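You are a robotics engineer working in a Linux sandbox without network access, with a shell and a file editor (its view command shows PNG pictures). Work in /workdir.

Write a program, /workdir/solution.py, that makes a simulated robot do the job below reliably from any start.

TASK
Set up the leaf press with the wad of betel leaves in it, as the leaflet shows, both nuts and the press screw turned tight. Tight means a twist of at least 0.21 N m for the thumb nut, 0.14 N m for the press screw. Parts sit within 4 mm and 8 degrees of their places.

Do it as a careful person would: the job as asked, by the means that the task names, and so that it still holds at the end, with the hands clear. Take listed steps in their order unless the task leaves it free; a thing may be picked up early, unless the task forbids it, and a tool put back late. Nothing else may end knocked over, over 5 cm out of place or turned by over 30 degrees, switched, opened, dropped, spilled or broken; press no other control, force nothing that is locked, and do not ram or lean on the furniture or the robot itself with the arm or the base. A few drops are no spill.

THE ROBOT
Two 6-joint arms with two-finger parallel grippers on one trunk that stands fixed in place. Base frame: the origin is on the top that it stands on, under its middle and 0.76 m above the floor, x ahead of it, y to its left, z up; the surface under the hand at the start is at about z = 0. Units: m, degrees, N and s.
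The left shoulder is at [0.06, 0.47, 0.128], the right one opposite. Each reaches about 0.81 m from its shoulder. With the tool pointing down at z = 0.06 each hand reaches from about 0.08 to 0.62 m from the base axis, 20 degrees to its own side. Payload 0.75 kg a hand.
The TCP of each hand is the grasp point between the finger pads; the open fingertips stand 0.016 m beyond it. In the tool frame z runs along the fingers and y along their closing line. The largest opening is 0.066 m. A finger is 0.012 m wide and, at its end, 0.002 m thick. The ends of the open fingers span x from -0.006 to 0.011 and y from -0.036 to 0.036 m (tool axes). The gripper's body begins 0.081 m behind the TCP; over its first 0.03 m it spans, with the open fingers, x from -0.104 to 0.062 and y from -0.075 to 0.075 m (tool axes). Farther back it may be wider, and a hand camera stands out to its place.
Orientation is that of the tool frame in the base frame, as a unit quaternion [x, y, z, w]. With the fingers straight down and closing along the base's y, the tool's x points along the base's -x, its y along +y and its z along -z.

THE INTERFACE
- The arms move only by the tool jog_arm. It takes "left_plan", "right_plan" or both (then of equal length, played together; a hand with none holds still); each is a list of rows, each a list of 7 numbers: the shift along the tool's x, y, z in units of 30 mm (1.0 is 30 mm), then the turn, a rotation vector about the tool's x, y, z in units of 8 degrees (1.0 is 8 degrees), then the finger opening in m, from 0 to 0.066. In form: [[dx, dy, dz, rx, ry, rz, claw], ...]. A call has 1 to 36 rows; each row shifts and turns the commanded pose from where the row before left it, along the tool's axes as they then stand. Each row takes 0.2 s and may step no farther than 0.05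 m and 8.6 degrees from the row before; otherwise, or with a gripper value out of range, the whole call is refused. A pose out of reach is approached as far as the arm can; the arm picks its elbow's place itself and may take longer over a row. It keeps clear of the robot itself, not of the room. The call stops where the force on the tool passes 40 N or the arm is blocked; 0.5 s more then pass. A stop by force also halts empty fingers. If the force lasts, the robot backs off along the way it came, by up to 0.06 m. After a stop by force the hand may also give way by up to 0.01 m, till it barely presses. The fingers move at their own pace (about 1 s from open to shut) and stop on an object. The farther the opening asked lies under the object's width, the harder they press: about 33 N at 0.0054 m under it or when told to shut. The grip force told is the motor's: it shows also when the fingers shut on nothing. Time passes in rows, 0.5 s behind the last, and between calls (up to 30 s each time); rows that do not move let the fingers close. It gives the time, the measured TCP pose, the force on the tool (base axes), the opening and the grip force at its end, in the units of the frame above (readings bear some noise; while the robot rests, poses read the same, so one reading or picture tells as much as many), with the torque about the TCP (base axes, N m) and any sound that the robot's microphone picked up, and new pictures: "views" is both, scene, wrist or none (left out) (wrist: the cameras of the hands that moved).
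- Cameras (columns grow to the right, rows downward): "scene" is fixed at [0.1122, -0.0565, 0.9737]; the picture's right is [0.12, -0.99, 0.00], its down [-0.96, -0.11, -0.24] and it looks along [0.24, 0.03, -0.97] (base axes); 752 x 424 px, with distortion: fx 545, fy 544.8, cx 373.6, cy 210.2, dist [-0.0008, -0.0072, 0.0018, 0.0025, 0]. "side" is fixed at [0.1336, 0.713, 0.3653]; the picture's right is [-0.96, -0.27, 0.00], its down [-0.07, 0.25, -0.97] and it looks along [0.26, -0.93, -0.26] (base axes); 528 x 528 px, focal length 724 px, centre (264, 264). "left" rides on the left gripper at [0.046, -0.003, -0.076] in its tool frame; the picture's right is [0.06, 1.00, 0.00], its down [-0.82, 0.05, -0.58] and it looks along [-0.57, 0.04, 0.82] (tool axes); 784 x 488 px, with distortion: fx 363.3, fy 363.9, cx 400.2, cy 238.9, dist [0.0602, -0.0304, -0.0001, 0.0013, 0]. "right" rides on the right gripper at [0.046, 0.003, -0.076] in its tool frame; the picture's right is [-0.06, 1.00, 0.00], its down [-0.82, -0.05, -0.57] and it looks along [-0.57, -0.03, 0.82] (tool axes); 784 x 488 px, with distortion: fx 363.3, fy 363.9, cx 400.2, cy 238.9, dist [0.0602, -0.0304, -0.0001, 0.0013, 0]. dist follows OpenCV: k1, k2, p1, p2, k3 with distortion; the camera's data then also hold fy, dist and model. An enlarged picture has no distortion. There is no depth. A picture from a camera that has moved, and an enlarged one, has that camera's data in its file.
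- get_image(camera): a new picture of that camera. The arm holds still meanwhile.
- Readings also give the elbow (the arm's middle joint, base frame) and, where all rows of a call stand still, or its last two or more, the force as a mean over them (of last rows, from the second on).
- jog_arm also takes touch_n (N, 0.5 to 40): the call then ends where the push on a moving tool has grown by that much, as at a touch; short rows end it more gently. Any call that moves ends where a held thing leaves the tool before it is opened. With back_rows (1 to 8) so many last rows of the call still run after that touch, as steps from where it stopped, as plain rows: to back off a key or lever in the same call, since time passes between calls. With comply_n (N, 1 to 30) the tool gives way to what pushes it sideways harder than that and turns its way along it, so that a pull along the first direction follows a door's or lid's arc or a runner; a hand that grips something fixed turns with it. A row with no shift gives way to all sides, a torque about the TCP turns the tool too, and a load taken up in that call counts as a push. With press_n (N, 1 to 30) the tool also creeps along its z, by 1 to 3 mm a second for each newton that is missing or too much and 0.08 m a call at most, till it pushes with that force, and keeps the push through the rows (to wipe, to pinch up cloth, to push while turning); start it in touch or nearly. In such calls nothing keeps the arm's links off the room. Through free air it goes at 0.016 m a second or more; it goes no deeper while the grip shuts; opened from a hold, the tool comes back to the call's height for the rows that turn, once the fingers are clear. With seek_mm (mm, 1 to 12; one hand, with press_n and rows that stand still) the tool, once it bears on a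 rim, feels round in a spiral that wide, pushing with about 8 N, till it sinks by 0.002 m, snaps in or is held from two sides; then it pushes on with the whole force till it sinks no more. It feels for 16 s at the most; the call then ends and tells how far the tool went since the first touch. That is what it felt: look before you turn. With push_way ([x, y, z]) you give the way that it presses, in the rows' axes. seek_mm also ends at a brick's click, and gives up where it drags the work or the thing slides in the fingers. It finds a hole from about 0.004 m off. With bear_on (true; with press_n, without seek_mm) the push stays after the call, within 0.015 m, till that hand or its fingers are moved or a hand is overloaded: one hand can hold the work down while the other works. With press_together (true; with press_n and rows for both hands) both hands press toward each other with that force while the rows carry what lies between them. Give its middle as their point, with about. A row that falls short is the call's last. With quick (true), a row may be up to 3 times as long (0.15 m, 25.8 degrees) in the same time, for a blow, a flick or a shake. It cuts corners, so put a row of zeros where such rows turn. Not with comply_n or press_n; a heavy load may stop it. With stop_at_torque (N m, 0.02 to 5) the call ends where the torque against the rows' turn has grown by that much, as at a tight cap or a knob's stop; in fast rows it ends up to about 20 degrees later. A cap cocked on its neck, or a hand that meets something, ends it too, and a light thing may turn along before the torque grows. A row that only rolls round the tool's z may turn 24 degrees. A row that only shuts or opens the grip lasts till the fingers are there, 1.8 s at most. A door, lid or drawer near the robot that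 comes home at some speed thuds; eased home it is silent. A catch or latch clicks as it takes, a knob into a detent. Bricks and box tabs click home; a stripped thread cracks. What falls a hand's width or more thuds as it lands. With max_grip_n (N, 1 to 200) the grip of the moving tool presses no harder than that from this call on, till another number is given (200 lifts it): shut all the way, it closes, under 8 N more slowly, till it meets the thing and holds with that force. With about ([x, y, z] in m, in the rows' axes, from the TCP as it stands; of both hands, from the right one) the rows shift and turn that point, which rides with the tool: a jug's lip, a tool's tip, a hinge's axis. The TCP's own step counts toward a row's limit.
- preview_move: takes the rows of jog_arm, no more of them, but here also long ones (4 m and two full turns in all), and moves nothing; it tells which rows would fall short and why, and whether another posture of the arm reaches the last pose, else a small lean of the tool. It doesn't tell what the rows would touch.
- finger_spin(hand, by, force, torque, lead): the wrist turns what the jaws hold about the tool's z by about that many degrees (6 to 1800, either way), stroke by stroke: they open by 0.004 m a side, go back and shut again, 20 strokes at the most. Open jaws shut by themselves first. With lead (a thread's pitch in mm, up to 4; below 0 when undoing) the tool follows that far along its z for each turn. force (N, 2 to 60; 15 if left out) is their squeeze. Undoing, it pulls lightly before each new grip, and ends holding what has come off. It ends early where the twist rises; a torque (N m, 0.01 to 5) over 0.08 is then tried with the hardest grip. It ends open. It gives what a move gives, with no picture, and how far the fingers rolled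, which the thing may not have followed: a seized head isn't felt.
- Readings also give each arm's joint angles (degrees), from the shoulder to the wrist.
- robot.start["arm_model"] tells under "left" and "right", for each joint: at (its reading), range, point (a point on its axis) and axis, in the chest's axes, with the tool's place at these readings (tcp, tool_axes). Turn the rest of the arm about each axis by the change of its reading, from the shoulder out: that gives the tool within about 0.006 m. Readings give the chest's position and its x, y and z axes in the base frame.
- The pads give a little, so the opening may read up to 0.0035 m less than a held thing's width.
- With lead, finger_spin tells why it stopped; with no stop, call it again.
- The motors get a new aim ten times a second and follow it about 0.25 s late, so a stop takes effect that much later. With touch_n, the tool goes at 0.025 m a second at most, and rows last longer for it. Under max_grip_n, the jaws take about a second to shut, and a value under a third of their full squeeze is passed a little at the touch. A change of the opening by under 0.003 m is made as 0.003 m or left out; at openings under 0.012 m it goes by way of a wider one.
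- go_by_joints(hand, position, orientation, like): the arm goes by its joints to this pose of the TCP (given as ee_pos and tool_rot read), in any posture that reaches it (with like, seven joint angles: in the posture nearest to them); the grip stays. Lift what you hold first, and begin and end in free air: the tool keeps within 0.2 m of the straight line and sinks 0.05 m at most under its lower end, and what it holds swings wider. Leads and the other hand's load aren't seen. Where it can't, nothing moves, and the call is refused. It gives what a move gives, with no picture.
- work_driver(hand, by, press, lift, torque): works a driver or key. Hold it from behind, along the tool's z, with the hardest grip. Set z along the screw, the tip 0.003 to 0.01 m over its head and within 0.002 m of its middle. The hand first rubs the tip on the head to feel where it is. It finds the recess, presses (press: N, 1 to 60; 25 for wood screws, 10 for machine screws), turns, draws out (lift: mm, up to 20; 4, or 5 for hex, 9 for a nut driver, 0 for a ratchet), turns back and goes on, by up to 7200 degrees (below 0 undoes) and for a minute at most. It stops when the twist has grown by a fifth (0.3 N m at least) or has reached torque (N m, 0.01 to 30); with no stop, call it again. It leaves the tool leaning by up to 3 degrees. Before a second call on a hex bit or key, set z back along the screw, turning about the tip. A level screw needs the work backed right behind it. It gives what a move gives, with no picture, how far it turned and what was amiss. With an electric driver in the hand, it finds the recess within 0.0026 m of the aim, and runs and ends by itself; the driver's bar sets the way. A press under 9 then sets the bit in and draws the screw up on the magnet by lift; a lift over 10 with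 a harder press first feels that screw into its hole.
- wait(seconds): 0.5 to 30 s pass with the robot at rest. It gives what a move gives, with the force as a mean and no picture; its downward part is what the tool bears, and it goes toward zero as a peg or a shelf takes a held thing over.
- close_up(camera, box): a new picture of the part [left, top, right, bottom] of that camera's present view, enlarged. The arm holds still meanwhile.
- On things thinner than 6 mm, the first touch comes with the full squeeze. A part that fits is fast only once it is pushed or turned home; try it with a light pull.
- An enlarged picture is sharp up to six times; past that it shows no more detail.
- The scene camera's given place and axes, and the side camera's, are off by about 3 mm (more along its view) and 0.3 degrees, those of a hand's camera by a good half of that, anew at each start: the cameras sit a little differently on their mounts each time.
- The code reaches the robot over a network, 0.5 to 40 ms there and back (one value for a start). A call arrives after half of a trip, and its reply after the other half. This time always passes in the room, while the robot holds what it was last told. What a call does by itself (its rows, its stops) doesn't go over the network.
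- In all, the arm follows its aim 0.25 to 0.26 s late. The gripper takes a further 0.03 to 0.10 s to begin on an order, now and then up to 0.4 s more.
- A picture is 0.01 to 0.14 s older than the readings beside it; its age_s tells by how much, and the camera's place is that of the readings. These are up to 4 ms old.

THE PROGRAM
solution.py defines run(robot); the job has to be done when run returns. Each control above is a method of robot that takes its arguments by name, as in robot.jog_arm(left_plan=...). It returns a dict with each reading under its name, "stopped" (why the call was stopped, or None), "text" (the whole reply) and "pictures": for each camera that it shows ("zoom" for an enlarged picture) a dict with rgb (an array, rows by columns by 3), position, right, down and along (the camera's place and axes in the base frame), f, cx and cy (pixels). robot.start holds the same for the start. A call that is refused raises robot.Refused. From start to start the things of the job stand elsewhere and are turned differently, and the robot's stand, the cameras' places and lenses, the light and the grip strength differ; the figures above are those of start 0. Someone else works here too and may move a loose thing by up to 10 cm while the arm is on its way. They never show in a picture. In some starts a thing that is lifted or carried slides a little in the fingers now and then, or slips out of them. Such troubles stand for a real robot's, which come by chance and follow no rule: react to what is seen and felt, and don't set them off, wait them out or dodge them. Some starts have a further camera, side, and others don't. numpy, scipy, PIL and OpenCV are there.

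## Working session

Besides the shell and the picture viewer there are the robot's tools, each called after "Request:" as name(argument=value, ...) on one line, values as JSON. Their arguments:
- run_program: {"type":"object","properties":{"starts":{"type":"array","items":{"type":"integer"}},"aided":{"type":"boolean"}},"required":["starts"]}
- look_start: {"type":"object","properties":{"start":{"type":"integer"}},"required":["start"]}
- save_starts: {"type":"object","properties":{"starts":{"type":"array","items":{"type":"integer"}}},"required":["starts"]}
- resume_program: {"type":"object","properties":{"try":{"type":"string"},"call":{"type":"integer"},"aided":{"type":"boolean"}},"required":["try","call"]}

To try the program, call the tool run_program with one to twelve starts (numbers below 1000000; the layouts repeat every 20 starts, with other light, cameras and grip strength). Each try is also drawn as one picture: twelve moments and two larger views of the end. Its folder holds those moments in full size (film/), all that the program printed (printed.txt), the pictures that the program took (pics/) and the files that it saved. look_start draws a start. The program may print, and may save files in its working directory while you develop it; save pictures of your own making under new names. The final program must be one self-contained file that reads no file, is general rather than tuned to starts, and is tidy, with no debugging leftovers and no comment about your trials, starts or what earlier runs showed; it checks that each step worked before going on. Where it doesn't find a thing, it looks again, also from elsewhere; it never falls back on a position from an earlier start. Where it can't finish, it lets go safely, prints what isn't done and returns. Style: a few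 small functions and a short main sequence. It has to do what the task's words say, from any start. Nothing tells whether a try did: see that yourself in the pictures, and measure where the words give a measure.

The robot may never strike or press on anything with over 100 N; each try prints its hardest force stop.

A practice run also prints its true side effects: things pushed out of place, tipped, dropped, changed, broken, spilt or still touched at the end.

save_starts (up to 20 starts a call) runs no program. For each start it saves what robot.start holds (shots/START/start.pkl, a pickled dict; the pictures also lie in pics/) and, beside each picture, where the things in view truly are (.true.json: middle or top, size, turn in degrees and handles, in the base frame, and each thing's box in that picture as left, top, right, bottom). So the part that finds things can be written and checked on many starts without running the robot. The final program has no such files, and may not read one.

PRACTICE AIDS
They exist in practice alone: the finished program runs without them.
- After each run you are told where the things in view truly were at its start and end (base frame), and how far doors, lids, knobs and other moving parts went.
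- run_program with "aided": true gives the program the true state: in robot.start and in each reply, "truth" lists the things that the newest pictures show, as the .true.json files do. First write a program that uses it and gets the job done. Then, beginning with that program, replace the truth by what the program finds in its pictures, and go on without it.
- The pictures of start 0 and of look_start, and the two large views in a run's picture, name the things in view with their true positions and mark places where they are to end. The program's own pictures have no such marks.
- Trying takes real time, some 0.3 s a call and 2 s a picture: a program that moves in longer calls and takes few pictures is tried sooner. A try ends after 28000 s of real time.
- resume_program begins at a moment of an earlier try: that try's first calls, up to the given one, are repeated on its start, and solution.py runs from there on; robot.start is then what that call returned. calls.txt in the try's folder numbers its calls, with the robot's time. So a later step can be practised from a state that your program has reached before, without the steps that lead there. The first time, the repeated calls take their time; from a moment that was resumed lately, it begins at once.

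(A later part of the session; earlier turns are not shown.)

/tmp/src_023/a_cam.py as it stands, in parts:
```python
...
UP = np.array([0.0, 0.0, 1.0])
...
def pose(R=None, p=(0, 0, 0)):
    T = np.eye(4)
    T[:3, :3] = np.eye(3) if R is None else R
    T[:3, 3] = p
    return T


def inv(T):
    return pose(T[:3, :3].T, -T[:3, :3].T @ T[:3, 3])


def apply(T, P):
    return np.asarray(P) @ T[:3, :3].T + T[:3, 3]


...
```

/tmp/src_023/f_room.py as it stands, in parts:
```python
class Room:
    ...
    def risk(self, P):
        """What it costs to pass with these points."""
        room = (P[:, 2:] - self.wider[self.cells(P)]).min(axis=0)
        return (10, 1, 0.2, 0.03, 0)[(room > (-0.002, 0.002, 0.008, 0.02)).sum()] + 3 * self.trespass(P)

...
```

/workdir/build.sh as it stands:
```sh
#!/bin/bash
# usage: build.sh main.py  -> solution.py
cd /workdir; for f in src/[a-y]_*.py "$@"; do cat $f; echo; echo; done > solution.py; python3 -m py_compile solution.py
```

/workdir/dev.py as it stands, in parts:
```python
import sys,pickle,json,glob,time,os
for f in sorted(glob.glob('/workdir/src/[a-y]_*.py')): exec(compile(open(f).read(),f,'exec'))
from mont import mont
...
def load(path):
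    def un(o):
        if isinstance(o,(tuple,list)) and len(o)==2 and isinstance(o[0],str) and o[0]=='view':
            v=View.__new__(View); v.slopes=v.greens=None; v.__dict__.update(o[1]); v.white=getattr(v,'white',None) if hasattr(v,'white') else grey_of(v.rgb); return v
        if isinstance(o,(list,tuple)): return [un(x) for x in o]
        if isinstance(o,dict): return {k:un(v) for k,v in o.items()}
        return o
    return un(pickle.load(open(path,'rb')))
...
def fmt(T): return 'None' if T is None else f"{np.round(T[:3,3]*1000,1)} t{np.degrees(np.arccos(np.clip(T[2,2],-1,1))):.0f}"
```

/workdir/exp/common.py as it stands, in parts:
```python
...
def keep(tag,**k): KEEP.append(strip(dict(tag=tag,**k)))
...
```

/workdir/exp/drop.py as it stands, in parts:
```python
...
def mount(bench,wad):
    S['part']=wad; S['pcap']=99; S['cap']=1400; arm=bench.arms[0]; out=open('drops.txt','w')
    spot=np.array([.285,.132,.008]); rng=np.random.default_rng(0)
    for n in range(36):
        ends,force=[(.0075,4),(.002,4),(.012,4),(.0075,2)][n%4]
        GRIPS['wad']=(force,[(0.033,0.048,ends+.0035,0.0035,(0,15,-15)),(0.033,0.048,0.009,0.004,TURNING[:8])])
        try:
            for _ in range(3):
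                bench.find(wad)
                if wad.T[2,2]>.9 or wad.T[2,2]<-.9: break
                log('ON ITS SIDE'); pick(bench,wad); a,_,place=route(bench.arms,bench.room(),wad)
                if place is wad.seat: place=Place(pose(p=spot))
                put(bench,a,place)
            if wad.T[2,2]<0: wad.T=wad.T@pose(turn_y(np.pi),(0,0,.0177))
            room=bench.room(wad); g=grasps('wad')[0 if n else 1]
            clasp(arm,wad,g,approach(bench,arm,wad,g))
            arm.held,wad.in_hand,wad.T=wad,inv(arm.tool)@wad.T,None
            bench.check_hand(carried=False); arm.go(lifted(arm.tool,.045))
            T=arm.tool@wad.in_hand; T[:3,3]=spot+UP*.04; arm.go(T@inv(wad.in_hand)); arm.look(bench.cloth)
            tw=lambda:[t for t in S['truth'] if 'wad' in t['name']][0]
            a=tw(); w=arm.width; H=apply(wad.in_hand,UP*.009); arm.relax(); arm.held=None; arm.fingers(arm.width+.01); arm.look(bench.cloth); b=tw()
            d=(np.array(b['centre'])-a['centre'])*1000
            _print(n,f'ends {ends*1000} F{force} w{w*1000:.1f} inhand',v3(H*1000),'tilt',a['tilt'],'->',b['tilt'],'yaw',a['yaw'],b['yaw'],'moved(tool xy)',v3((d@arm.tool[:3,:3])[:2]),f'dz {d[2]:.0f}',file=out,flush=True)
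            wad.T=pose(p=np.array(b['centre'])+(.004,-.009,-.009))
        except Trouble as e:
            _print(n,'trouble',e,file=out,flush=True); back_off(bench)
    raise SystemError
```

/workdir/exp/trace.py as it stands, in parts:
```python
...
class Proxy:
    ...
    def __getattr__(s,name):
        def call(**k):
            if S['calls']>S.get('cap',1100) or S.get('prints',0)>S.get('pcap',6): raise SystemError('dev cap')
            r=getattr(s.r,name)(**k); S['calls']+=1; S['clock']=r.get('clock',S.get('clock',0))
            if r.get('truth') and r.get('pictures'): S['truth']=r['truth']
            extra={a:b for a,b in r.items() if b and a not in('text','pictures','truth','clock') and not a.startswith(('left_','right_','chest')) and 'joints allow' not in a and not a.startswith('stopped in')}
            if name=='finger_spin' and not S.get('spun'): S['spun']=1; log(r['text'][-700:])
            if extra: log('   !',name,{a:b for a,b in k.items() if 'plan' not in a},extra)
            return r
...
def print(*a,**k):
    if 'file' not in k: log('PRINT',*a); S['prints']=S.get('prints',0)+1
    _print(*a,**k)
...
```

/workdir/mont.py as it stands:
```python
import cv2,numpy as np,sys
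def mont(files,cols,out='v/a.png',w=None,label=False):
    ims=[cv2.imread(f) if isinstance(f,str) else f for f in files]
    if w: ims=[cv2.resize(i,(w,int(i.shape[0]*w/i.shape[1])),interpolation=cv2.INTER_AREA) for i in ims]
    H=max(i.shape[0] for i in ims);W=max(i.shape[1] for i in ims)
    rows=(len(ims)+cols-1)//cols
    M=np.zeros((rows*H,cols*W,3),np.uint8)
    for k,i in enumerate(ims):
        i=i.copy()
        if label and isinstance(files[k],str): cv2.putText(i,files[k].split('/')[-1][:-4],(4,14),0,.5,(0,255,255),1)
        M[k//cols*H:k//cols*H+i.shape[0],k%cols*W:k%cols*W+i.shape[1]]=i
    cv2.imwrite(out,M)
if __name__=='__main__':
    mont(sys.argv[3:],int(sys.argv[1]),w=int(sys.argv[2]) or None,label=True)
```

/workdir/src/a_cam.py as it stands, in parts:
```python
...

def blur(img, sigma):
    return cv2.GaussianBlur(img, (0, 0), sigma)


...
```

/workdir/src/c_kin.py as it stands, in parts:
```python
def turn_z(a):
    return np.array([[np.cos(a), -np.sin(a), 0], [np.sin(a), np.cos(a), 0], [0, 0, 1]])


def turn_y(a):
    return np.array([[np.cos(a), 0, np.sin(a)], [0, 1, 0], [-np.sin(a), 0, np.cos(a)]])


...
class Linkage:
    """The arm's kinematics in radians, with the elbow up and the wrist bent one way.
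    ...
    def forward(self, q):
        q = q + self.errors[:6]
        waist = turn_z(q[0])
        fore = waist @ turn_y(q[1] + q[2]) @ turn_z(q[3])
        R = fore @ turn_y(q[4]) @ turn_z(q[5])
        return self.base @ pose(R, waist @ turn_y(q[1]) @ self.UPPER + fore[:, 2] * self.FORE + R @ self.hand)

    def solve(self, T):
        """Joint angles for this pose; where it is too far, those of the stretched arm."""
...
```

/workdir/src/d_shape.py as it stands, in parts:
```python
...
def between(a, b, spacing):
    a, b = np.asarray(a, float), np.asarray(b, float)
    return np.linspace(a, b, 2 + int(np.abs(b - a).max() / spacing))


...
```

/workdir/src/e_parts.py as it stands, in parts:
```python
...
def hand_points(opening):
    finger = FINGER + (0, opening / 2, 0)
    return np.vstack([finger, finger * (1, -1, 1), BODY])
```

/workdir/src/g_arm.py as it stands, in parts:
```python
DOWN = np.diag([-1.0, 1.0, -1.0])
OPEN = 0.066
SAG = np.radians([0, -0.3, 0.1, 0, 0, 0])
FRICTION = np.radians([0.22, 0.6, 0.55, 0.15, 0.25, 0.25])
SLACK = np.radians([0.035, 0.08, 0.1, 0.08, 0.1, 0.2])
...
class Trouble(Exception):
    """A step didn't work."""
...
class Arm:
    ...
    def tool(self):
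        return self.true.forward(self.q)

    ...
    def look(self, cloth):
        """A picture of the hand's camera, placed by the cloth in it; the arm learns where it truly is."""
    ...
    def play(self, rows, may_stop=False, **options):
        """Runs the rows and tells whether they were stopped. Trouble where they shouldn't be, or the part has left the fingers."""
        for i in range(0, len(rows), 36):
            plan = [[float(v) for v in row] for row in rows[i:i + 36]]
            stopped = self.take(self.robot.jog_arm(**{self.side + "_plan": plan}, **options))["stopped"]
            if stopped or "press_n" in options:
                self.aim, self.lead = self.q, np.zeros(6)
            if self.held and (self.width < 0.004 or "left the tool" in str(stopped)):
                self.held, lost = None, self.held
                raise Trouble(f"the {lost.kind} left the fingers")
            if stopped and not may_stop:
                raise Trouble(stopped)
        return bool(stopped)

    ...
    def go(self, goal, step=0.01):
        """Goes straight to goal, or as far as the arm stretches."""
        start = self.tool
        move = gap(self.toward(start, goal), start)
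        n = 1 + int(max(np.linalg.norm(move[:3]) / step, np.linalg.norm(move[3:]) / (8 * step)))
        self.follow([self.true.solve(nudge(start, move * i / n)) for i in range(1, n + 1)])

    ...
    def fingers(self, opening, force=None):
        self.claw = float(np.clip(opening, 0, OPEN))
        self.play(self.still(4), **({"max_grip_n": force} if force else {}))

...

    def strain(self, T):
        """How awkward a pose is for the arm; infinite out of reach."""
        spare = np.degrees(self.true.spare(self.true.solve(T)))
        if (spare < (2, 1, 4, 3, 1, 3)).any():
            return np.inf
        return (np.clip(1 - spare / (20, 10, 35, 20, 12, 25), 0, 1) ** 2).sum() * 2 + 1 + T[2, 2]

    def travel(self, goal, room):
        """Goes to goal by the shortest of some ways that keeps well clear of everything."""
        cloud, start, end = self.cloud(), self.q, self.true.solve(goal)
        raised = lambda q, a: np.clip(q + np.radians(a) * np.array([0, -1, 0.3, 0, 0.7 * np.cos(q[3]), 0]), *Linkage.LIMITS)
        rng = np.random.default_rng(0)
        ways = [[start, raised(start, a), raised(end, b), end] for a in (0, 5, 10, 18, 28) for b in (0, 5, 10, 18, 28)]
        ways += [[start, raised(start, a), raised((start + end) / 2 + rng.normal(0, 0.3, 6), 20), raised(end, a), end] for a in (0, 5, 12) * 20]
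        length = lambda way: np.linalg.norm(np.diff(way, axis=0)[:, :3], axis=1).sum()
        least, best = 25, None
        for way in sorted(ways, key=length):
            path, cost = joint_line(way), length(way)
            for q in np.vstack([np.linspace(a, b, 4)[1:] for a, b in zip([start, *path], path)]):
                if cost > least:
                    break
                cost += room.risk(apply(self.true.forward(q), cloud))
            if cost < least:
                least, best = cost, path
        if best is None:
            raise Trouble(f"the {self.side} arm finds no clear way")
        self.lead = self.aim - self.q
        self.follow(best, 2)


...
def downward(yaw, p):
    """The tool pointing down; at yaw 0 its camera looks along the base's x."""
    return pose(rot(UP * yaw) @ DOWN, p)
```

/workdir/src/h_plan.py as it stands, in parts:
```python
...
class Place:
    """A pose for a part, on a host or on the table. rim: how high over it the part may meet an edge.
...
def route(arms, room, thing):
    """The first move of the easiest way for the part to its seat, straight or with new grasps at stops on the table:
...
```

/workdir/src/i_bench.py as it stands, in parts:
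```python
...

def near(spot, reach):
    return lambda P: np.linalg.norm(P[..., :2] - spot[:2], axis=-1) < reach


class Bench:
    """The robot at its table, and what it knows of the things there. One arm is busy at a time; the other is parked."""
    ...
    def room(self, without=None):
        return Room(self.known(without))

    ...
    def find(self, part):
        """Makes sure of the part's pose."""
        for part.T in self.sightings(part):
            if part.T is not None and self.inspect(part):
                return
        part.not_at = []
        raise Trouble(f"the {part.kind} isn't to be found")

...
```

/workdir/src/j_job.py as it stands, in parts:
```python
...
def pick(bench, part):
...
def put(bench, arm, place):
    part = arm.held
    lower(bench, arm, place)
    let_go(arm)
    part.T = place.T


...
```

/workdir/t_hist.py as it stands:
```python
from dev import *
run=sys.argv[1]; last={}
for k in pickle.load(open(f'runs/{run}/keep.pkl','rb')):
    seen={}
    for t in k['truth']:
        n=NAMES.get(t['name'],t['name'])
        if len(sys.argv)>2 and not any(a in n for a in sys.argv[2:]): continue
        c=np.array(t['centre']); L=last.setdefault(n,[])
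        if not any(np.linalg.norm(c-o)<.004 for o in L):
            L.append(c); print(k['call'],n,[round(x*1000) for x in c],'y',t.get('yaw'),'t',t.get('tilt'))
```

View /workdir/v/a.png

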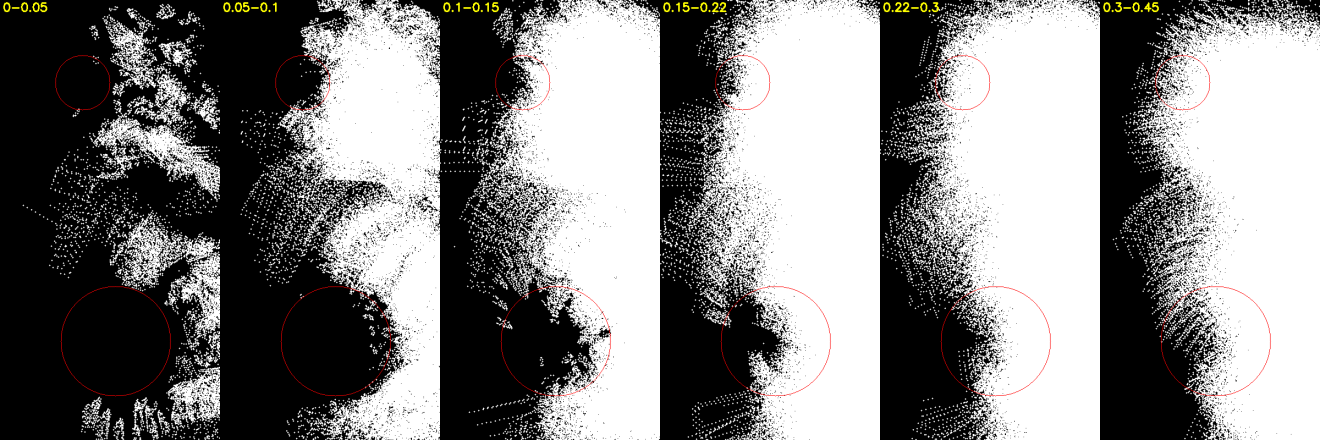

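```bash
cd /workdir && cat > t_body2.py <<'E'
from dev import *
OK,BAD=pickle.load(open('/tmp/body.pkl','rb')); L=Linkage(np.array([.06,.47,.128]))
def feats(q):
    T=L.forward(q); w=T[:3,3]-T[:3,2]*.1997; e=L.shoulder+turn_z(q[0])@turn_y(q[1])@L.UPPER
    P=apply(T,hand_points(.066)); A=between(T[:3,3],w,.01); F=between(e,w,.01)
    U=np.vstack([between((.06,.47,0),L.shoulder,.01),between(L.shoulder,L.shoulder+turn_z(q[0])@turn_y(q[1])@(0,0,.3),.01)])
    d=lambda A,B:np.linalg.norm(A[:,None]-B[None],axis=2).min()
    return np.array([np.hypot(*(P[:,:2]-(-.03,0)).T).min(),np.hypot(*(A[:,:2]-(-.03,0)).T).min(),d(P[::4],U[:14]),d(A,U[:14]),d(A,U[14:]),np.degrees(q[2]),np.degrees(q[4])])
B=np.array([feats(q) for q in BAD]); near=B[:,1]<.25
print('post: hand, axis',np.percentile(B[near][:,:2],[0,10,50,90,100],axis=0).T*1000)
print('base',np.percentile(B[~near][:,2:],[0,10,50,90,100],axis=0).T*np.array([1000,1000,1000,1,1])[:,None])
print(np.sort(B[near][:,0])[::-1][:10]*1000)
print((B[~near][np.argsort(-B[~near][:,3])[:12],2:]*(1000,1000,1000,1,1)))
for k in pickle.load(open('runs/026_start20/keep.pkl','rb')):
    if 1135<k['call']<1213:
        T=k['T']@inv(k['eye']); q=L.solve(T); print(k['call'],k['side'],fmt(T),np.degrees(q),feats(q)[:5]*1000)
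E
./py t_body2.py;  SKIP="would meet\|fit " W=200 ./lg 026_start20 1130 1192
```

```text
post: hand, axis [[   0.49    1.46    4.94   41.33  171.67]
 [   2.11   30.16   71.38  105.35  234.19]]
base [[  26.93   40.92   77.18  102.59  115.44]
 [  58.28   72.52  117.14  147.71  175.72]
 [  58.28   72.52  124.29  157.41  175.72]
 [ 131.74  138.83  147.60  153.11  159.56]
 [  50.49   64.68   83.81  106.73  116.31]]
[ 171.67   56.76   49.57   44.86   44.41   42.80   40.70   37.47   36.83   36.36]
[[ 105.35  175.72  175.72  150.52   52.39]
 [  99.64  167.57  167.57  152.78   50.49]
 [  87.47  165.03  165.03  152.00   53.84]
 [  89.79  164.77  164.77  150.62   57.22]
 [  86.16  159.26  159.26  149.61   64.61]
 [  86.58  153.62  162.80  151.98   84.51]
 [  76.70  153.32  153.32  153.86   54.88]
 [  97.84  148.91  148.93  151.26   62.49]
 [  92.62  147.72  147.75  154.00   57.19]
 [  99.05  147.65  148.81  144.51   89.02]
 [ 107.84  147.65  157.72  139.11   82.93]
 [  94.40  145.99  145.99  149.02   67.67]]
1136 left [  74.30   78.50  115.40] t163 [ -80.05    5.71  106.62  -17.63   62.39 -102.54] [  89.74  130.52  312.01  386.00  346.99]
1138 left [ 126.30   74.60   52.50] t136 [-71.67  41.93  70.81 -18.80 107.56 -25.32] [ 126.54  173.24  367.03  400.90  345.26]
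1151 left [ 110.40   93.30   24.70] t135 [-72.64  40.80  79.33 -19.15 101.02 -24.10] [ 112.80  168.58  345.50  380.08  353.91]
1154 left [ 182.80 -110.90   51.80] t135 [-91.92  57.93  40.69  45.55  85.66 -97.51] [  71.92  132.42  507.84  582.62  341.78]
1159 left [ 182.40 -108.50   32.90] t135 [ -91.85   57.82   44.33   45.38   82.75 -100.15] [  68.59  129.90  504.92  578.91  344.22]
1131   fingers let_go 42 -> 42.5 0.1 [0.7 -0.2 0.2][-0.0 -0.1 0.0]
1133   travel l look_at [59.2 135.4 98.8] tilt 0 miss [0.7 -1.0 -3.6][0.4 0.7 0.2]
1134   look l look_at learnt [-0.3 0.2 -0.1][0.1 0.0 -0.1] | wad [96, 111, 17] y46 t90
1135   travel l look_at [74.7 81.0 111.7] tilt 17 miss [-0.0 2.4 -3.6][0.2 0.6 -0.1]
1136   look l look_at learnt [-0.5 -0.2 0.1][-0.1 0.0 -0.1] | wad [96, 111, 17] y46 t90
1136  inspect wad 0.49 0.49 0.48 0.23 best [94.4 108.2 17.3] t90 y-45 lost: []
1136 ON ITS SIDE
1136  route wad left lean 45 h8 stand [190.0 -109.9 0.0] t0 y0 1.9s
1137   travel l approach [126.0 76.2 49.1] tilt 45 miss [-0.3 2.0 -3.5][0.6 0.4 0.1]
1138   look l approach learnt [0.1 0.4 -0.0][0.1 -0.1 -0.1] | wad [96, 111, 17] y46 t90
1148   ease left 0.0 [-1.1 -0.1 0.6][-0.1 -0.1 -0.2] 30.5/1.9/1 25.1/1.4/-3 17.9/0.7/-4 12.0/0.6/-4 6.1/0.7/-2 2.2/0.5/-3 0.6/1.5/-2 5.4/1.3/1 1.8/0.1/3 0.0/1.2/2
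1150   fingers clasp 0 -> 32.5 2.8 [0.8 -0.6 -0.7][-0.2 -0.3 0.0]
1151   look l check_hand learnt [0.1 -0.2 -0.0][0.0 -0.0 0.1] | wad [96, 111, 17] y46 t90
1152  route wad left lean 45 h10 stand [190.0 -109.9 0.0] t0 y0 2.1s
1153   travel l lower [182.4 -109.1 49.6] tilt 45 miss [-0.5 2.4 -3.2][-0.1 0.6 0.2]
1154   look l check_hand learnt [-0.1 0.6 -1.0][0.2 0.1 0.1] | wad [187, -102, 39] y39 t179
1158   ease left -1.6 [-0.2 -1.0 1.6][-0.1 0.0 0.1] 6.1/2.4/-2 2.0/1.1/2 6.0/2.6/1 -1.6/1.0/1
1159   look l check_hand learnt [-0.2 -0.5 1.0][-0.1 -0.0 -0.1] | wad [187, -99, 19] y39 t179
1184   ease left 6.5 [-1.5 -0.6 -6.5][-0.4 0.1 0.3] 7.9/1.9/1 8.2/1.5/1 8.3/1.5/1 8.3/0.7/1 7.6/0.4/1 7.5/0.5/2 7.4/0.6/1 7.3/0.7/1 7.2/0.8/1 7.1/0.8/0 7.1/1.0/1 7.1/1.0/1 7.0/1.1/1 6.9/1.1/1 6.9/1.3/
```

```bash
cd /workdir && cat > t_body3.py <<'E'
from dev import *
OK,BAD=pickle.load(open('/tmp/body.pkl','rb')); L=Linkage(np.array([.06,.47,.128]))
def feats(q):
    T=L.forward(q); w=T[:3,3]-T[:3,2]*.1997
    A=between(T[:3,3],w,.02)[:,:2]; F=between(L.shoulder,w,.02)[:,:2]
    return np.array([np.linalg.norm(A-(-.03,0),axis=1).min(),np.linalg.norm(F-(-.03,0),axis=1).min(),np.linalg.norm(A-(.06,.47),axis=1).min()])*1000
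B=np.array([feats(q) for q in BAD]); near=B[:,2]>250
print(B[near][np.argsort(-B[near][:,:2].min(1))[:10]]); print(B[~near][np.argsort(-B[~near][:,2])[:5]])
print(feats(np.radians([ -91.85,57.82,44.33,45.38,82.75,-100.15])))
m=[]
for r in glob.glob('runs/02[35]*/keep.pkl'):
    for k in pickle.load(open(r,'rb')):
        T=k['T']@inv(k['eye']); s=1 if k['side']=='left' else -1
        w=T[:3,3]-T[:3,2]*.1997; A=between(T[:3,3],w,.02)[:,:2]*(1,s); F=between((.06,.47),w[:2]*(1,s),.02)
        m.append((min(np.linalg.norm(np.vstack([A,F])-(-.03,0),axis=1)),np.linalg.norm(A-(.06,.47),axis=1).min(),bool(k['held'])))
m=np.array(m); print(np.percentile(m[:,:2],[0,1,5],axis=0)*1000,np.percentile(m[m[:,2]>0,:2],[0,1,5],axis=0)*1000)
E
./py t_body3.py
cat > /tmp/edit.py <<'E'
import re
s=open('/workdir/exp/drop.py').read()
s=s.replace("ends,force=[(.0075,4),(.002,4),(.012,4),(.0075,2)][n%4]","ends,force=.0075,4; wide,lim=[(.066,200),(.04,200),(.066,None)][n%3]")
s=s.replace("arm.fingers(arm.width+.01)","arm.fingers(wide,lim)").replace("f'ends {ends*1000} F{force} w","f'open {wide} {lim} w")
s=s.replace("""            for _ in range(3):
                bench.find(wad)
                if wad.T[2,2]>.9 or wad.T[2,2]<-.9: break
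                log('ON ITS SIDE'); pick(bench,wad); a,_,place=route(bench.arms,bench.room(),wad)
                if place is wad.seat: place=Place(pose(p=spot))
                put(bench,a,place)
""","""            bench.find(wad)
            if abs(wad.T[2,2])<.9:
                log('ON ITS SIDE'); pick(bench,wad); put(bench,bench.busy,Place(pose(p=spot))); bench.find(wad)
""").replace("spot=np.array([.285,.132,.008])","spot=np.array([.33,.15,.008])")
open('/workdir/exp/drop.py','w').write(s)
E
python3 /tmp/edit.py
```

```text
[[ 115.05  157.68  330.11]
 [ 111.58  132.94  362.83]
 [ 105.19  105.19  434.91]
 [  99.74   99.74  426.44]
 [  97.88  153.27  449.42]
 [  96.35  107.18  373.08]
 [ 113.50   96.28  528.87]
 [ 105.71   92.72  520.73]
 [  93.23   91.56  487.37]
 [  89.40  180.60  422.78]]
[[ 617.81  478.54  175.68]
 [ 462.91  461.20  167.56]
 [ 485.66  474.54  165.02]
 [ 636.18  478.54  164.77]
 [ 579.35  478.54  159.18]]
[ 129.90   75.05  578.57]
[[ 132.98   48.29]
 [ 172.65  153.70]
 [ 234.14  212.30]] [[ 135.04  183.81]
 [ 157.28  218.06]
 [ 225.88  309.24]]
```

```bash
cd /workdir && cat > ed.py <<'E'
def sub(f,a,b,n=1):
    p='/workdir/src/'+f+'.py' if '/' not in f else '/workdir/'+f; s=open(p).read()
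    assert s.count(a)>=1,(f,'missing',a[:60]); assert n!=1 or s.count(a)==1,(f,'many',a[:60])
    open(p,'w').write(s.replace(a,b))
E
cat > /tmp/e.py <<'E'
from ed import sub
sub('g_arm','''            if stopped or "press_n" in options:
                self.aim, self.lead = self.q, np.zeros(6)
''','''            short = any("out of reach" in key for key in self.reply)
            if stopped or "press_n" in options:
                self.aim, self.lead = self.q, np.zeros(6)
            elif short:
                self.aim = self.q + self.lead
''')
sub('g_arm','''            if stopped and not may_stop:
                raise Trouble(stopped)
''','''            if short or (stopped and not may_stop):
                raise Trouble(stopped or f"the {self.side} arm falls short")
''')
sub('g_arm','''    def strain(self, T):
        """How awkward a pose is for the arm; infinite out of reach."""
        spare = np.degrees(self.true.spare(self.true.solve(T)))
        if (spare < (2, 1, 4, 3, 1, 3)).any():
''','''    def cramped(self, T):
        """Whether the arm at this pose comes too near the camera's post or its own base."""
        base, wrist, shares = self.told.shoulder, apply(T, -self.true.hand), np.array([[0], [0.25], [0.5], [1]])
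        arm, hand = wrist + shares * (base - wrist), wrist + shares * (T[:3, 3] - wrist)
        return near(POLE, 0.125)(np.vstack([arm, hand])).any() or near(base, 0.18)(hand).any()

    def strain(self, T):
        """How awkward a pose is for the arm; infinite out of reach."""
        spare = np.degrees(self.true.spare(self.true.solve(T)))
        if (spare < (2, 1, 4, 3, 1, 3)).any() or self.cramped(T):
''')
sub('g_arm','''                cost += room.risk(apply(self.true.forward(q), cloud))
''','''                T = self.true.forward(q)
                cost += room.risk(apply(T, cloud)) + 2 * self.cramped(T)
''')
sub('g_arm','OPEN = 0.066\n','OPEN = 0.066\nPOLE = np.array([-0.03, 0.0])\n')
sub('i_bench','''

def near(spot, reach):
    return lambda P: np.linalg.norm(P[..., :2] - spot[:2], axis=-1) < reach
''','')
sub('a_cam','''def blur(img''','''def near(spot, reach):
    return lambda P: np.linalg.norm(P[..., :2] - spot[:2], axis=-1) < reach


def blur(img''')
E
./py /tmp/e.py && ./build.sh exp/trace.py exp/drop.py && echo ok
```

```text
ok
```

Request:
resume_program(try="025_start20", call=92, aided=true)

```text
start 20: the program ran to its end; ended at 1339 s after 899 calls; force stops 1, the hardest at 40 N; side effects: fresh leaf was pushed out of place; picture: runs/028_start20/film.png
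truly, at the start (base frame, m): leaf press frame middle [0.325, -0.035, 0.072], turned -57.0 degrees; juice beaker middle [0.239, 0.132, 0.034], turned 110.0 degrees; strainer basket middle [0.321, 0.149, 0.033], turned -89.0 degrees; betel leaf wad middle [0.485, 0.177, 0.017], turned 10.0 degrees; piston middle [0.474, 0.084, 0.027], turned 63.0 degrees; crossbar middle [0.2, -0.274, 0.019], turned 168.0 degrees; thumb nut middle [0.378, -0.257, 0.015], turned 36.0 degrees; thumb nut middle [0.393, -0.191, 0.015], turned -28.0 degrees; press screw middle [0.5, -0.254, 0.029], turned 112.0 degrees; strainer board middle [0.346, 0.15, 0.004], turned -89.0 degrees; crossbar board middle [0.355, -0.238, 0.017], turned -90.0 degrees; steel cup of fennel seeds middle [0.38, -0.35, 0.02], turned -90.0 degrees; fresh betel leaf middle [0.397, 0.316, 0.005], its own corners [[0.359, 0.355, 0.005], [0.345, 0.306, 0.006], [0.402, 0.29, 0.005], [0.416, 0.337, 0.004]], 100% lying open; fresh betel leaf middle [0.321, 0.355, 0.005], its own corners [[0.297, 0.298, 0.004], [0.355, 0.304, 0.005], [0.325, 0.42, 0.004], [0.321, 0.42, 0.004]], 100% lying open; steel cup of rock sugar middle [0.47, -0.355, 0.02], turned -90.0 degrees; steel thali middle [0.37, 0.36, 0.012], turned -90.0 degrees
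truly, at the end (base frame, m): leaf press frame middle [0.325, -0.035, 0.072], turned -57.0 degrees; juice beaker middle [0.325, -0.036, 0.042], turned 31.0 degrees; strainer basket middle [0.326, -0.037, 0.063], turned -166.0 degrees; betel leaf wad middle [0.16, 0.181, 0.008], turned 96.0 degrees; piston middle [0.474, 0.084, 0.027], turned 63.0 degrees; crossbar middle [0.2, -0.274, 0.019], turned 168.0 degrees; thumb nut middle [0.378, -0.257, 0.015], turned 36.0 degrees; thumb nut middle [0.393, -0.191, 0.015], turned -28.0 degrees; press screw middle [0.5, -0.254, 0.029], turned 112.0 degrees; strainer board middle [0.346, 0.15, 0.004], turned -89.0 degrees; fresh betel leaf middle [0.316, 0.317, 0.005], its own corners [[0.3, 0.257, 0.004], [0.357, 0.271, 0.004], [0.31, 0.382, 0.004], [0.307, 0.381, 0.004]], 100% lying open; fresh betel leaf middle [0.394, 0.269, 0.005], its own corners [[0.345, 0.293, 0.006], [0.348, 0.242, 0.005], [0.407, 0.246, 0.005], [0.405, 0.295, 0.004]], 100% lying open; fresh betel leaf middle [0.396, 0.279, 0.005], its own corners [[0.34, 0.3, 0.005], [0.349, 0.24, 0.006], [0.406, 0.245, 0.006], [0.395, 0.313, 0.004]], 100% lying open; steel thali middle [0.365, 0.357, 0.012], turned -82.0 degrees; steel cup of cardamom pods middle [0.415, -0.435, 0.02], turned -90.0 degrees; steel cup of fennel seeds middle [0.38, -0.35, 0.02], turned -90.0 degrees
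dev cap
```

```bash
cd /workdir && cat runs/028_start20/drops.txt | cut -c1-170; grep -n "'stopped'\|out of reach" runs/028_start20/log.txt | cut -c1-220 | head; grep -n "def cramped" src/g_arm.py
```

```text
0 open 0.066 200 w32.2 inhand [2.1 -0.6 15.0] tilt 0 -> 0 yaw 10.0 12.0 moved(tool xy) [-10.1 -5.3] dz -41
1 open 0.04 200 w31.3 inhand [3.4 -1.0 15.5] tilt 0 -> 0 yaw 8.0 10.0 moved(tool xy) [15.4 21.5] dz -42
2 open 0.066 None w31.9 inhand [2.4 1.4 13.7] tilt 0 -> 0 yaw 10.0 12.0 moved(tool xy) [-1.2 6.5] dz -41
3 open 0.066 200 w32.2 inhand [3.4 -0.7 13.2] tilt 1 -> 0 yaw 12.0 9.0 moved(tool xy) [1.6 -20.9] dz -40
4 open 0.04 200 w31.6 inhand [2.8 0.5 15.2] tilt 0 -> 0 yaw 8.0 6.0 moved(tool xy) [4.2 -25.3] dz -40
5 open 0.066 None w32.5 inhand [3.3 -0.7 13.0] tilt 0 -> 0 yaw 6.0 -11.0 moved(tool xy) [1.5 -33.5] dz -40
6 open 0.066 200 w31.9 inhand [2.6 -0.6 16.2] tilt 0 -> 0 yaw -12.0 -11.0 moved(tool xy) [1.3 -4.5] dz -41
7 open 0.04 200 w31.6 inhand [3.7 -0.8 16.5] tilt 0 -> 0 yaw -12.0 -14.0 moved(tool xy) [-1.0 -1.3] dz -42
8 open 0.066 None w31.3 inhand [2.8 -0.6 16.0] tilt 0 -> 0 yaw -14.0 -12.0 moved(tool xy) [2.9 -10.4] dz -41
9 open 0.066 200 w31.6 inhand [4.6 -0.7 16.4] tilt 1 -> 0 yaw -12.0 -14.0 moved(tool xy) [-0.9 -2.5] dz -41
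10 open 0.04 200 w31.6 inhand [2.8 -0.5 14.2] tilt 1 -> 0 yaw -15.0 -24.0 moved(tool xy) [3.2 -14.6] dz -41
11 open 0.066 None w32.5 inhand [5.4 -0.8 16.9] tilt 0 -> 0 yaw -24.0 -25.0 moved(tool xy) [-1.2 -2.1] dz -41
12 open 0.066 200 w31.6 inhand [2.9 1.0 16.2] tilt 1 -> 0 yaw -25.0 -20.0 moved(tool xy) [0.4 -1.7] dz -41
13 open 0.04 200 w31.9 inhand [4.0 -1.0 15.5] tilt 1 -> 0 yaw -20.0 -20.0 moved(tool xy) [-1.2 -0.3] dz -41
14 open 0.066 None w32.5 inhand [2.9 -0.7 15.6] tilt 0 -> 0 yaw -21.0 -19.0 moved(tool xy) [0.6 -5.0] dz -41
15 open 0.066 200 w32.2 inhand [4.2 -0.9 16.5] tilt 1 -> 0 yaw -19.0 -29.0 moved(tool xy) [3.1 -27.5] dz -40
16 open 0.04 200 w31.9 inhand [2.6 -0.7 17.4] tilt 0 -> 0 yaw -29.0 -28.0 moved(tool xy) [0.6 -0.5] dz -41
17 open 0.066 None w31.3 inhand [4.6 -0.7 15.7] tilt 1 -> 0 yaw -29.0 -45.0 moved(tool xy) [9.9 -5.7] dz -42
18 open 0.066 200 w31.3 inhand [2.8 -0.4 16.1] tilt 0 -> 0 yaw -45.0 -41.0 moved(tool xy) [1.0 -2.9] dz -41
19 open 0.04 200 w31.6 inhand [4.4 -0.3 14.6] tilt 1 -> 180 yaw -40.0 68.0 moved(tool xy) [-9.9 -69.2] dz -50
20 trouble stopped in row 1 (left hand): the force on the tool passed its limit at 40 N (the readings are from after the stop); the commanded pose is now the measured one
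21 open 0.066 200 w32.5 inhand [3.0 0.9 14.5] tilt 180 -> 0 yaw 69.0 101.0 moved(tool xy) [-2.1 26.9] dz -40
22 open 0.04 200 w31.6 inhand [4.5 0.7 15.7] tilt 1 -> 0 yaw 102.0 111.0 moved(tool xy) [-0.1 -0.7] dz -42
23 open 0.066 None w32.5 inhand [3.0 0.1 14.2] tilt 1 -> 0 yaw 111.0 103.0 moved(tool xy) [-0.6 -42.7] dz -43
24 open 0.066 200 w32.5 inhand [3.4 0.8 15.2] tilt 1 -> 0 yaw 103.0 104.0 moved(tool xy) [-3.9 -31.7] dz -42
25 open 0.04 200 w31.6 inhand [2.5 -0.1 15.3] tilt 1 -> 180 yaw 104.0 49.0 moved(tool xy) [1.8 -54.6] dz -42
26 open 0.066 None w31.9 inhand [4.4 0.8 15.8] tilt 179 -> 180 yaw 48.0 47.0 moved(tool xy) [2.0 -2.9] dz -42
27 open 0.066 200 w32.2 inhand [5.5 0.7 14.8] tilt 179 -> 0 yaw 46.0 -57.0 moved(tool xy) [2.7 16.4] dz -44
28 open 0.04 200 w31.3 inhand [3.7 -0.4 15.6] tilt 0 -> 90 yaw -58.0 30.0 moved(tool xy) [-2.8 -3.6] dz -33
29 open 0.066 None w31.9 inhand [4.2 -0.4 15.7] tilt 179 -> 22 yaw -150.0 -134.0 moved(tool xy) [8.1 -60.8] dz -44
30 trouble the left arm finds no clear way
31 trouble the wad isn't where it was
32 open 0.066 None w31.9 inhand [2.0 -1.3 16.4] tilt 179 -> 180 yaw -56.0 -55.0 moved(tool xy) [-2.7 -8.2] dz -31
33 open 0.066 200 w32.2 inhand [2.9 0.2 15.6] tilt 180 -> 90 yaw -54.0 -144.0 moved(tool xy) [4.1 -5.3] dz -33
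34 trouble the left arm finds no clear way
35 trouble the wad isn't where it was
332:573    ! jog_arm {} {'stopped': 'stopped in row 1 (left hand): the force on the tool passed its limit at 40 N (the readings are from after the stop); the commanded pose is now the measured one', 'stops so far': '1, t
183:    def cramped(self, T):
```

```bash
cd /workdir && ./py t_hist.py 028_start20 leaf thali | grep -v "frame" | head -30
```

```text
94 folded betel leaf piece [641, 184, 11] y None t None
94 rolled betel leaf piece [648, 200, 11] y None t None
94 dark betel leaf piece [648, 181, 6] y None t None
94 pale betel leaf piece [646, 168, 5] y None t None
94 pointed betel leaf piece [659, 189, 9] y None t None
96 fresh betel leaf [397, 316, 5] y None t None
96 steel thali [370, 360, 12] y -90.0 t 0
96 fresh betel leaf [399, 394, 5] y None t None
112 fresh betel leaf [321, 355, 5] y None t None
578 fresh betel leaf [313, 322, 5] y None t None
578 fresh betel leaf [385, 296, 5] y None t None
578 fresh betel leaf [388, 270, 5] y None t None
578 steel thali [365, 360, 12] y -85.0 t 0
798 fresh betel leaf [394, 269, 5] y None t None
798 fresh betel leaf [396, 279, 5] y None t None
798 fresh betel leaf [316, 317, 5] y None t None
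852 leaflet [647, -117, 133] y -91.0 t 0
```

```bash
cd /workdir && W=250 ./lg 028_start20 556 580; echo ...; W=200 SKIP="ease\|fit " ./lg 028_start20 785 815
```

```text
557   fingers mount 40 -> 39.7 0.0 [0.2 -1.3 1.4][-0.3 -0.2 -0.0]
558   look l mount learnt [0.1 0.1 0.1][0.0 -0.0 -0.0] | wad [302, 222, 9] y68 t180
559   travel l look_at [357.0 230.7 85.4] tilt 0 miss [0.6 0.9 -5.7][0.4 0.2 -0.0]
560   look l look_at learnt [0.1 -0.0 -0.0][0.0 -0.0 -0.0] | wad [302, 222, 9] y68 t180
561   travel l look_at [316.2 266.0 85.4] tilt 0 miss [1.6 0.4 -4.6][0.5 0.4 0.2]
562   look l look_at learnt [0.3 -0.2 0.2][-0.0 -0.1 -0.1] | wad [302, 222, 9] y68 t180
562  inspect wad 0.28 0.27 0.27 0.23 best [307.2 212.6 1.3] t0 y0 lost: []
563   travel l approach [307.6 209.6 60.7] tilt 0 miss [0.3 1.3 -5.3][0.5 0.4 0.2]
564   look l approach learnt [-0.0 0.4 -0.2][0.1 0.0 0.0] | wad [302, 222, 9] y68 t180
564    fit approach wad 0.32/1.00 [-0.3 -0.2 -0.0][-0.0 0.0 0.0] 
573    ! jog_arm {} {'stopped': 'stopped in row 1 (left hand): the force on the tool passed its limit at 40 N (the readings are from after the stop); the commanded pose is now the measured one', 'stops so far': '1, the hardest at 40 N'}
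574    ! jog_arm {} {'stops so far': '1, the hardest at 40 N'}
575    ! jog_arm {} {'stops so far': '1, the hardest at 40 N'}
575   fingers back_off 58 -> 57.7 0.0 [-0.5 -0.3 0.0][-0.1 0.1 -0.1]
576    ! jog_arm {} {'stops so far': '1, the hardest at 40 N'}
577    ! jog_arm {} {'stops so far': '1, the hardest at 40 N'}
577   travel l look_at [289.3 263.5 86.5] tilt 0 miss [3.3 -0.6 2.6][-0.2 -0.6 0.3]
578   look l look_at learnt [0.0 -0.2 0.0][0.0 -0.0 0.0] | wad [304, 219, 8] y68 t180
579    ! jog_arm {} {'stops so far': '1, the hardest at 40 N'}
579   travel l look_at [342.3 253.3 86.5] tilt 0 miss [1.8 -0.1 2.8][-0.4 -0.6 0.1]
580   look l look_at learnt [-0.1 -0.4 0.1][-0.1 0.0 0.1] | wad [304, 219, 8] y68 t180
580  inspect wad 0.25 0.25 0.25 0.14 best [308.7 209.8 -1.7] t0 y0 lost: []
...
785   look l check_hand NOT learnt [0.0 0.0 0.0][0.0 0.0 0.0] | wad [331, 160, 27] y-148 t179
786    ! jog_arm {} {'stops so far': '1, the hardest at 40 N'}
787    ! jog_arm {} {'stops so far': '1, the hardest at 40 N'}
788    ! jog_arm {} {'stops so far': '1, the hardest at 40 N'}
789    ! jog_arm {} {'stops so far': '1, the hardest at 40 N'}
790    ! jog_arm {} {'stops so far': '1, the hardest at 40 N'}
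791    ! jog_arm {} {'stops so far': '1, the hardest at 40 N'}
792    ! jog_arm {} {'stops so far': '1, the hardest at 40 N'}
793    ! jog_arm {} {'stops so far': '1, the hardest at 40 N'}
794    ! jog_arm {} {'stops so far': '1, the hardest at 40 N'}
795    ! jog_arm {} {'stops so far': '1, the hardest at 40 N'}
795   fingers let_go 42 -> 41.8 0.1 [1.0 -0.9 -0.1][-0.1 -0.1 0.4]
796    ! jog_arm {} {'stops so far': '1, the hardest at 40 N'}
797    ! jog_arm {} {'stops so far': '1, the hardest at 40 N'}
797   travel l look_at [383.8 153.9 93.4] tilt 0 miss [1.2 -0.1 5.0][-0.5 -0.7 -0.1]
798   look l look_at learnt [0.4 0.5 -1.2][0.0 0.1 0.1] | wad [331, 155, 16] y-150 t180
799    ! jog_arm {} {'stops so far': '1, the hardest at 40 N'}
799   travel l look_at [353.5 198.6 93.4] tilt 0 miss [1.6 0.5 3.7][-0.5 -0.6 -0.0]
800   look l look_at learnt [0.1 0.4 0.1][0.0 -0.0 0.0] | wad [331, 155, 16] y-150 t180
800  inspect wad 0.42 0.42 0.42 0.32 best [334.8 145.8 5.8] t0 y-0 lost: []
801    ! jog_arm {} {'stops so far': '1, the hardest at 40 N'}
801   travel l approach [332.6 143.7 65.2] tilt 0 miss [0.3 0.1 2.6][-0.6 -0.4 -0.2]
802   look l approach learnt [0.0 -0.2 0.1][-0.0 -0.0 -0.0] | wad [331, 155, 16] y-150 t180
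803    ! jog_arm {} {'stops so far': '1, the hardest at 40 N'}
804    ! jog_arm {} {'stops so far': '1, the hardest at 40 N'}
805    ! jog_arm {} {'stops so far': '1, the hardest at 40 N'}
806    ! jog_arm {} {'stops so far': '1, the hardest at 40 N'}
807    ! jog_arm {} {'stops so far': '1, the hardest at 40 N'}
808    ! jog_arm {} {'stops so far': '1, the hardest at 40 N'}
809    ! jog_arm {} {'stops so far': '1, the hardest at 40 N'}
810    ! jog_arm {'max_grip_n': 4} {'stops so far': '1, the hardest at 40 N'}
810   fingers clasp 0 -> 31.9 4.3 [0.0 -0.6 -0.0][-0.1 -0.0 0.1]
811   look l check_hand learnt [-0.1 -0.2 0.0][-0.0 -0.0 -0.0] | wad [330, 156, 16] y-150 t180
812    ! jog_arm {} {'stops so far': '1, the hardest at 40 N'}
813    ! jog_arm {} {'stops so far': '1, the hardest at 40 N'}
814   look l mount learnt [0.1 0.2 -0.1][0.0 0.0 0.0] | wad [327, 160, 57] y-150 t179
815    ! jog_arm {} {'stops so far': '1, the hardest at 40 N'}
```

```bash
cd /workdir && cat > /tmp/e.py <<'E'
from ed import sub
sub('exp/drop.py',"ends,force=.0075,4; wide,lim=[(.066,200),(.04,200),(.066,None)][n%3]","ends,force=.0075,[8,16,200][n%3]; wide,lim=.066,200")
sub('exp/drop.py',"f'open {wide} {lim} w","f'F {force} w")
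sub('exp/drop.py',"T=arm.tool@wad.in_hand; T[:3,3]=spot+UP*.04; arm.go(T@inv(wad.in_hand)); arm.look(bench.cloth)","T=downward(-np.pi/2,(0,0,0))@wad.in_hand; T[:3,3]=spot+UP*.04; arm.travel(T@inv(wad.in_hand),bench.room()); arm.go(T@inv(wad.in_hand)); arm.look(bench.cloth)")
sub('exp/drop.py',"spot=np.array([.33,.15,.008])","spot=np.array([.33,.135,.008])")
sub('exp/trace.py',"and not a.startswith('stopped in')","and not a.startswith(('stopped in','stops so far'))")
E
./py /tmp/e.py && ./build.sh exp/trace.py exp/drop.py && echo ok
```

```text
ok
```

Request:
resume_program(try="025_start20", call=92, aided=true)

```text
start 20: the program ran to its end; ended at 3661 s after 1309 calls; force stops 0; side effects: press wad broken; picture: runs/029_start20/film.png
truly, at the start (base frame, m): leaf press frame middle [0.325, -0.035, 0.072], turned -57.0 degrees; juice beaker middle [0.239, 0.132, 0.034], turned 110.0 degrees; strainer basket middle [0.321, 0.149, 0.033], turned -89.0 degrees; betel leaf wad middle [0.485, 0.177, 0.017], turned 10.0 degrees; piston middle [0.474, 0.084, 0.027], turned 63.0 degrees; crossbar middle [0.2, -0.274, 0.019], turned 168.0 degrees; thumb nut middle [0.378, -0.257, 0.015], turned 36.0 degrees; thumb nut middle [0.393, -0.191, 0.015], turned -28.0 degrees; press screw middle [0.5, -0.254, 0.029], turned 112.0 degrees; strainer board middle [0.346, 0.15, 0.004], turned -89.0 degrees; crossbar board middle [0.355, -0.238, 0.017], turned -90.0 degrees; steel cup of fennel seeds middle [0.38, -0.35, 0.02], turned -90.0 degrees; fresh betel leaf middle [0.397, 0.316, 0.005], its own corners [[0.359, 0.355, 0.005], [0.345, 0.306, 0.006], [0.402, 0.29, 0.005], [0.416, 0.337, 0.004]], 100% lying open; fresh betel leaf middle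 [0.321, 0.355, 0.005], its own corners [[0.297, 0.298, 0.004], [0.355, 0.304, 0.005], [0.325, 0.42, 0.004], [0.321, 0.42, 0.004]], 100% lying open; steel cup of rock sugar middle [0.47, -0.355, 0.02], turned -90.0 degrees; steel thali middle [0.37, 0.36, 0.012], turned -90.0 degrees
truly, at the end (base frame, m): leaf press frame middle [0.325, -0.035, 0.072], turned -57.0 degrees; juice beaker middle [0.325, -0.036, 0.042], turned 31.0 degrees; strainer basket middle [0.326, -0.037, 0.063], turned -166.0 degrees; betel leaf wad middle [0.322, 0.145, 0.017], turned 79.0 degrees; piston middle [0.474, 0.084, 0.027], turned 63.0 degrees; crossbar middle [0.2, -0.274, 0.019], turned 168.0 degrees; thumb nut middle [0.378, -0.257, 0.015], turned 36.0 degrees; thumb nut middle [0.393, -0.191, 0.015], turned -28.0 degrees; press screw middle [0.5, -0.254, 0.029], turned 112.0 degrees; strainer board middle [0.346, 0.15, 0.004], turned -89.0 degrees; fresh betel leaf middle [0.321, 0.355, 0.005], its own corners [[0.297, 0.298, 0.004], [0.355, 0.304, 0.005], [0.325, 0.42, 0.004], [0.321, 0.42, 0.004]], 100% lying open; fresh betel leaf middle [0.397, 0.316, 0.005], its own corners [[0.359, 0.355, 0.005], [0.345, 0.306, 0.006], [0.402, 0.29, 0.005], [0.416, 0.337, 0.004]], 100% lying open; steel thali middle [0.37, 0.36, 0.012], turned -90.0 degrees; fresh betel leaf middle [0.399, 0.394, 0.005], its own corners [[0.341, 0.411, 0.004], [0.356, 0.352, 0.006], [0.412, 0.362, 0.005], [0.395, 0.429, 0.004]], 100% lying open; steel cup of cardamom pods middle [0.415, -0.435, 0.02], turned -90.0 degrees; steel cup of fennel seeds middle [0.38, -0.35, 0.02], turned -90.0 degrees
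solution.py:1607: RuntimeWarning: invalid value encountered in arccos
  wrap(Arm,'travel',lambda r,m,c,arm,goal,room:log('  travel',arm.side[0],c,v3(goal[:3,3]*1000),f'tilt {np.degrees(np.arccos(-goal[2,2])):.0f} miss',fg(gap(goal,arm.tool))))
dev cap
```

```bash
cd /workdir && cat runs/029_start20/drops.txt | cut -c1-150 | sort -k3,3n -k1,1n; grep "   !" runs/029_start20/log.txt | cut -c1-200 | head; grep "fingers clasp" runs/029_start20/log.txt | head -6
```

```text
2 trouble the fingers missed the wad
3 trouble the wad isn't to be found
4 trouble the wad isn't to be found
5 trouble the wad isn't to be found
6 trouble the wad isn't to be found
7 trouble the wad isn't to be found
8 trouble the wad isn't to be found
9 trouble the wad isn't to be found
10 trouble the wad isn't to be found
11 trouble the wad isn't to be found
12 trouble the wad isn't to be found
13 trouble the wad isn't to be found
14 trouble the wad isn't to be found
15 trouble the wad isn't to be found
16 trouble the wad isn't to be found
17 trouble the wad isn't to be found
18 trouble the wad isn't to be found
19 trouble the wad isn't to be found
20 trouble the wad isn't to be found
21 trouble the wad isn't to be found
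22 trouble the wad isn't to be found
23 trouble the wad isn't to be found
24 trouble the wad isn't to be found
25 trouble the wad isn't to be found
26 trouble the wad isn't to be found
27 trouble the wad isn't to be found
28 trouble the wad isn't to be found
0 F 8 w31.3 inhand [2.4 -0.3 13.7] tilt 15 -> 0 yaw 23.0 14.0 moved(tool xy) [-18.8 -0.4] dz -45
1 F 16 w29.1 inhand [3.5 -1.7 15.3] tilt 0 -> 0 yaw 77.0 78.0 moved(tool xy) [-1.0 -6.1] dz -43
108   fingers clasp 0 -> 31.3 7.5 [-0.7 -0.6 0.2][-0.1 0.2 0.2]
131   fingers clasp 0 -> 29.1 13.9 [0.7 -0.5 -0.2][-0.0 -0.3 -0.1]
154   fingers clasp 0 -> 18.0 32.4 [-0.1 -0.2 0.1][0.0 0.0 -0.0]
```

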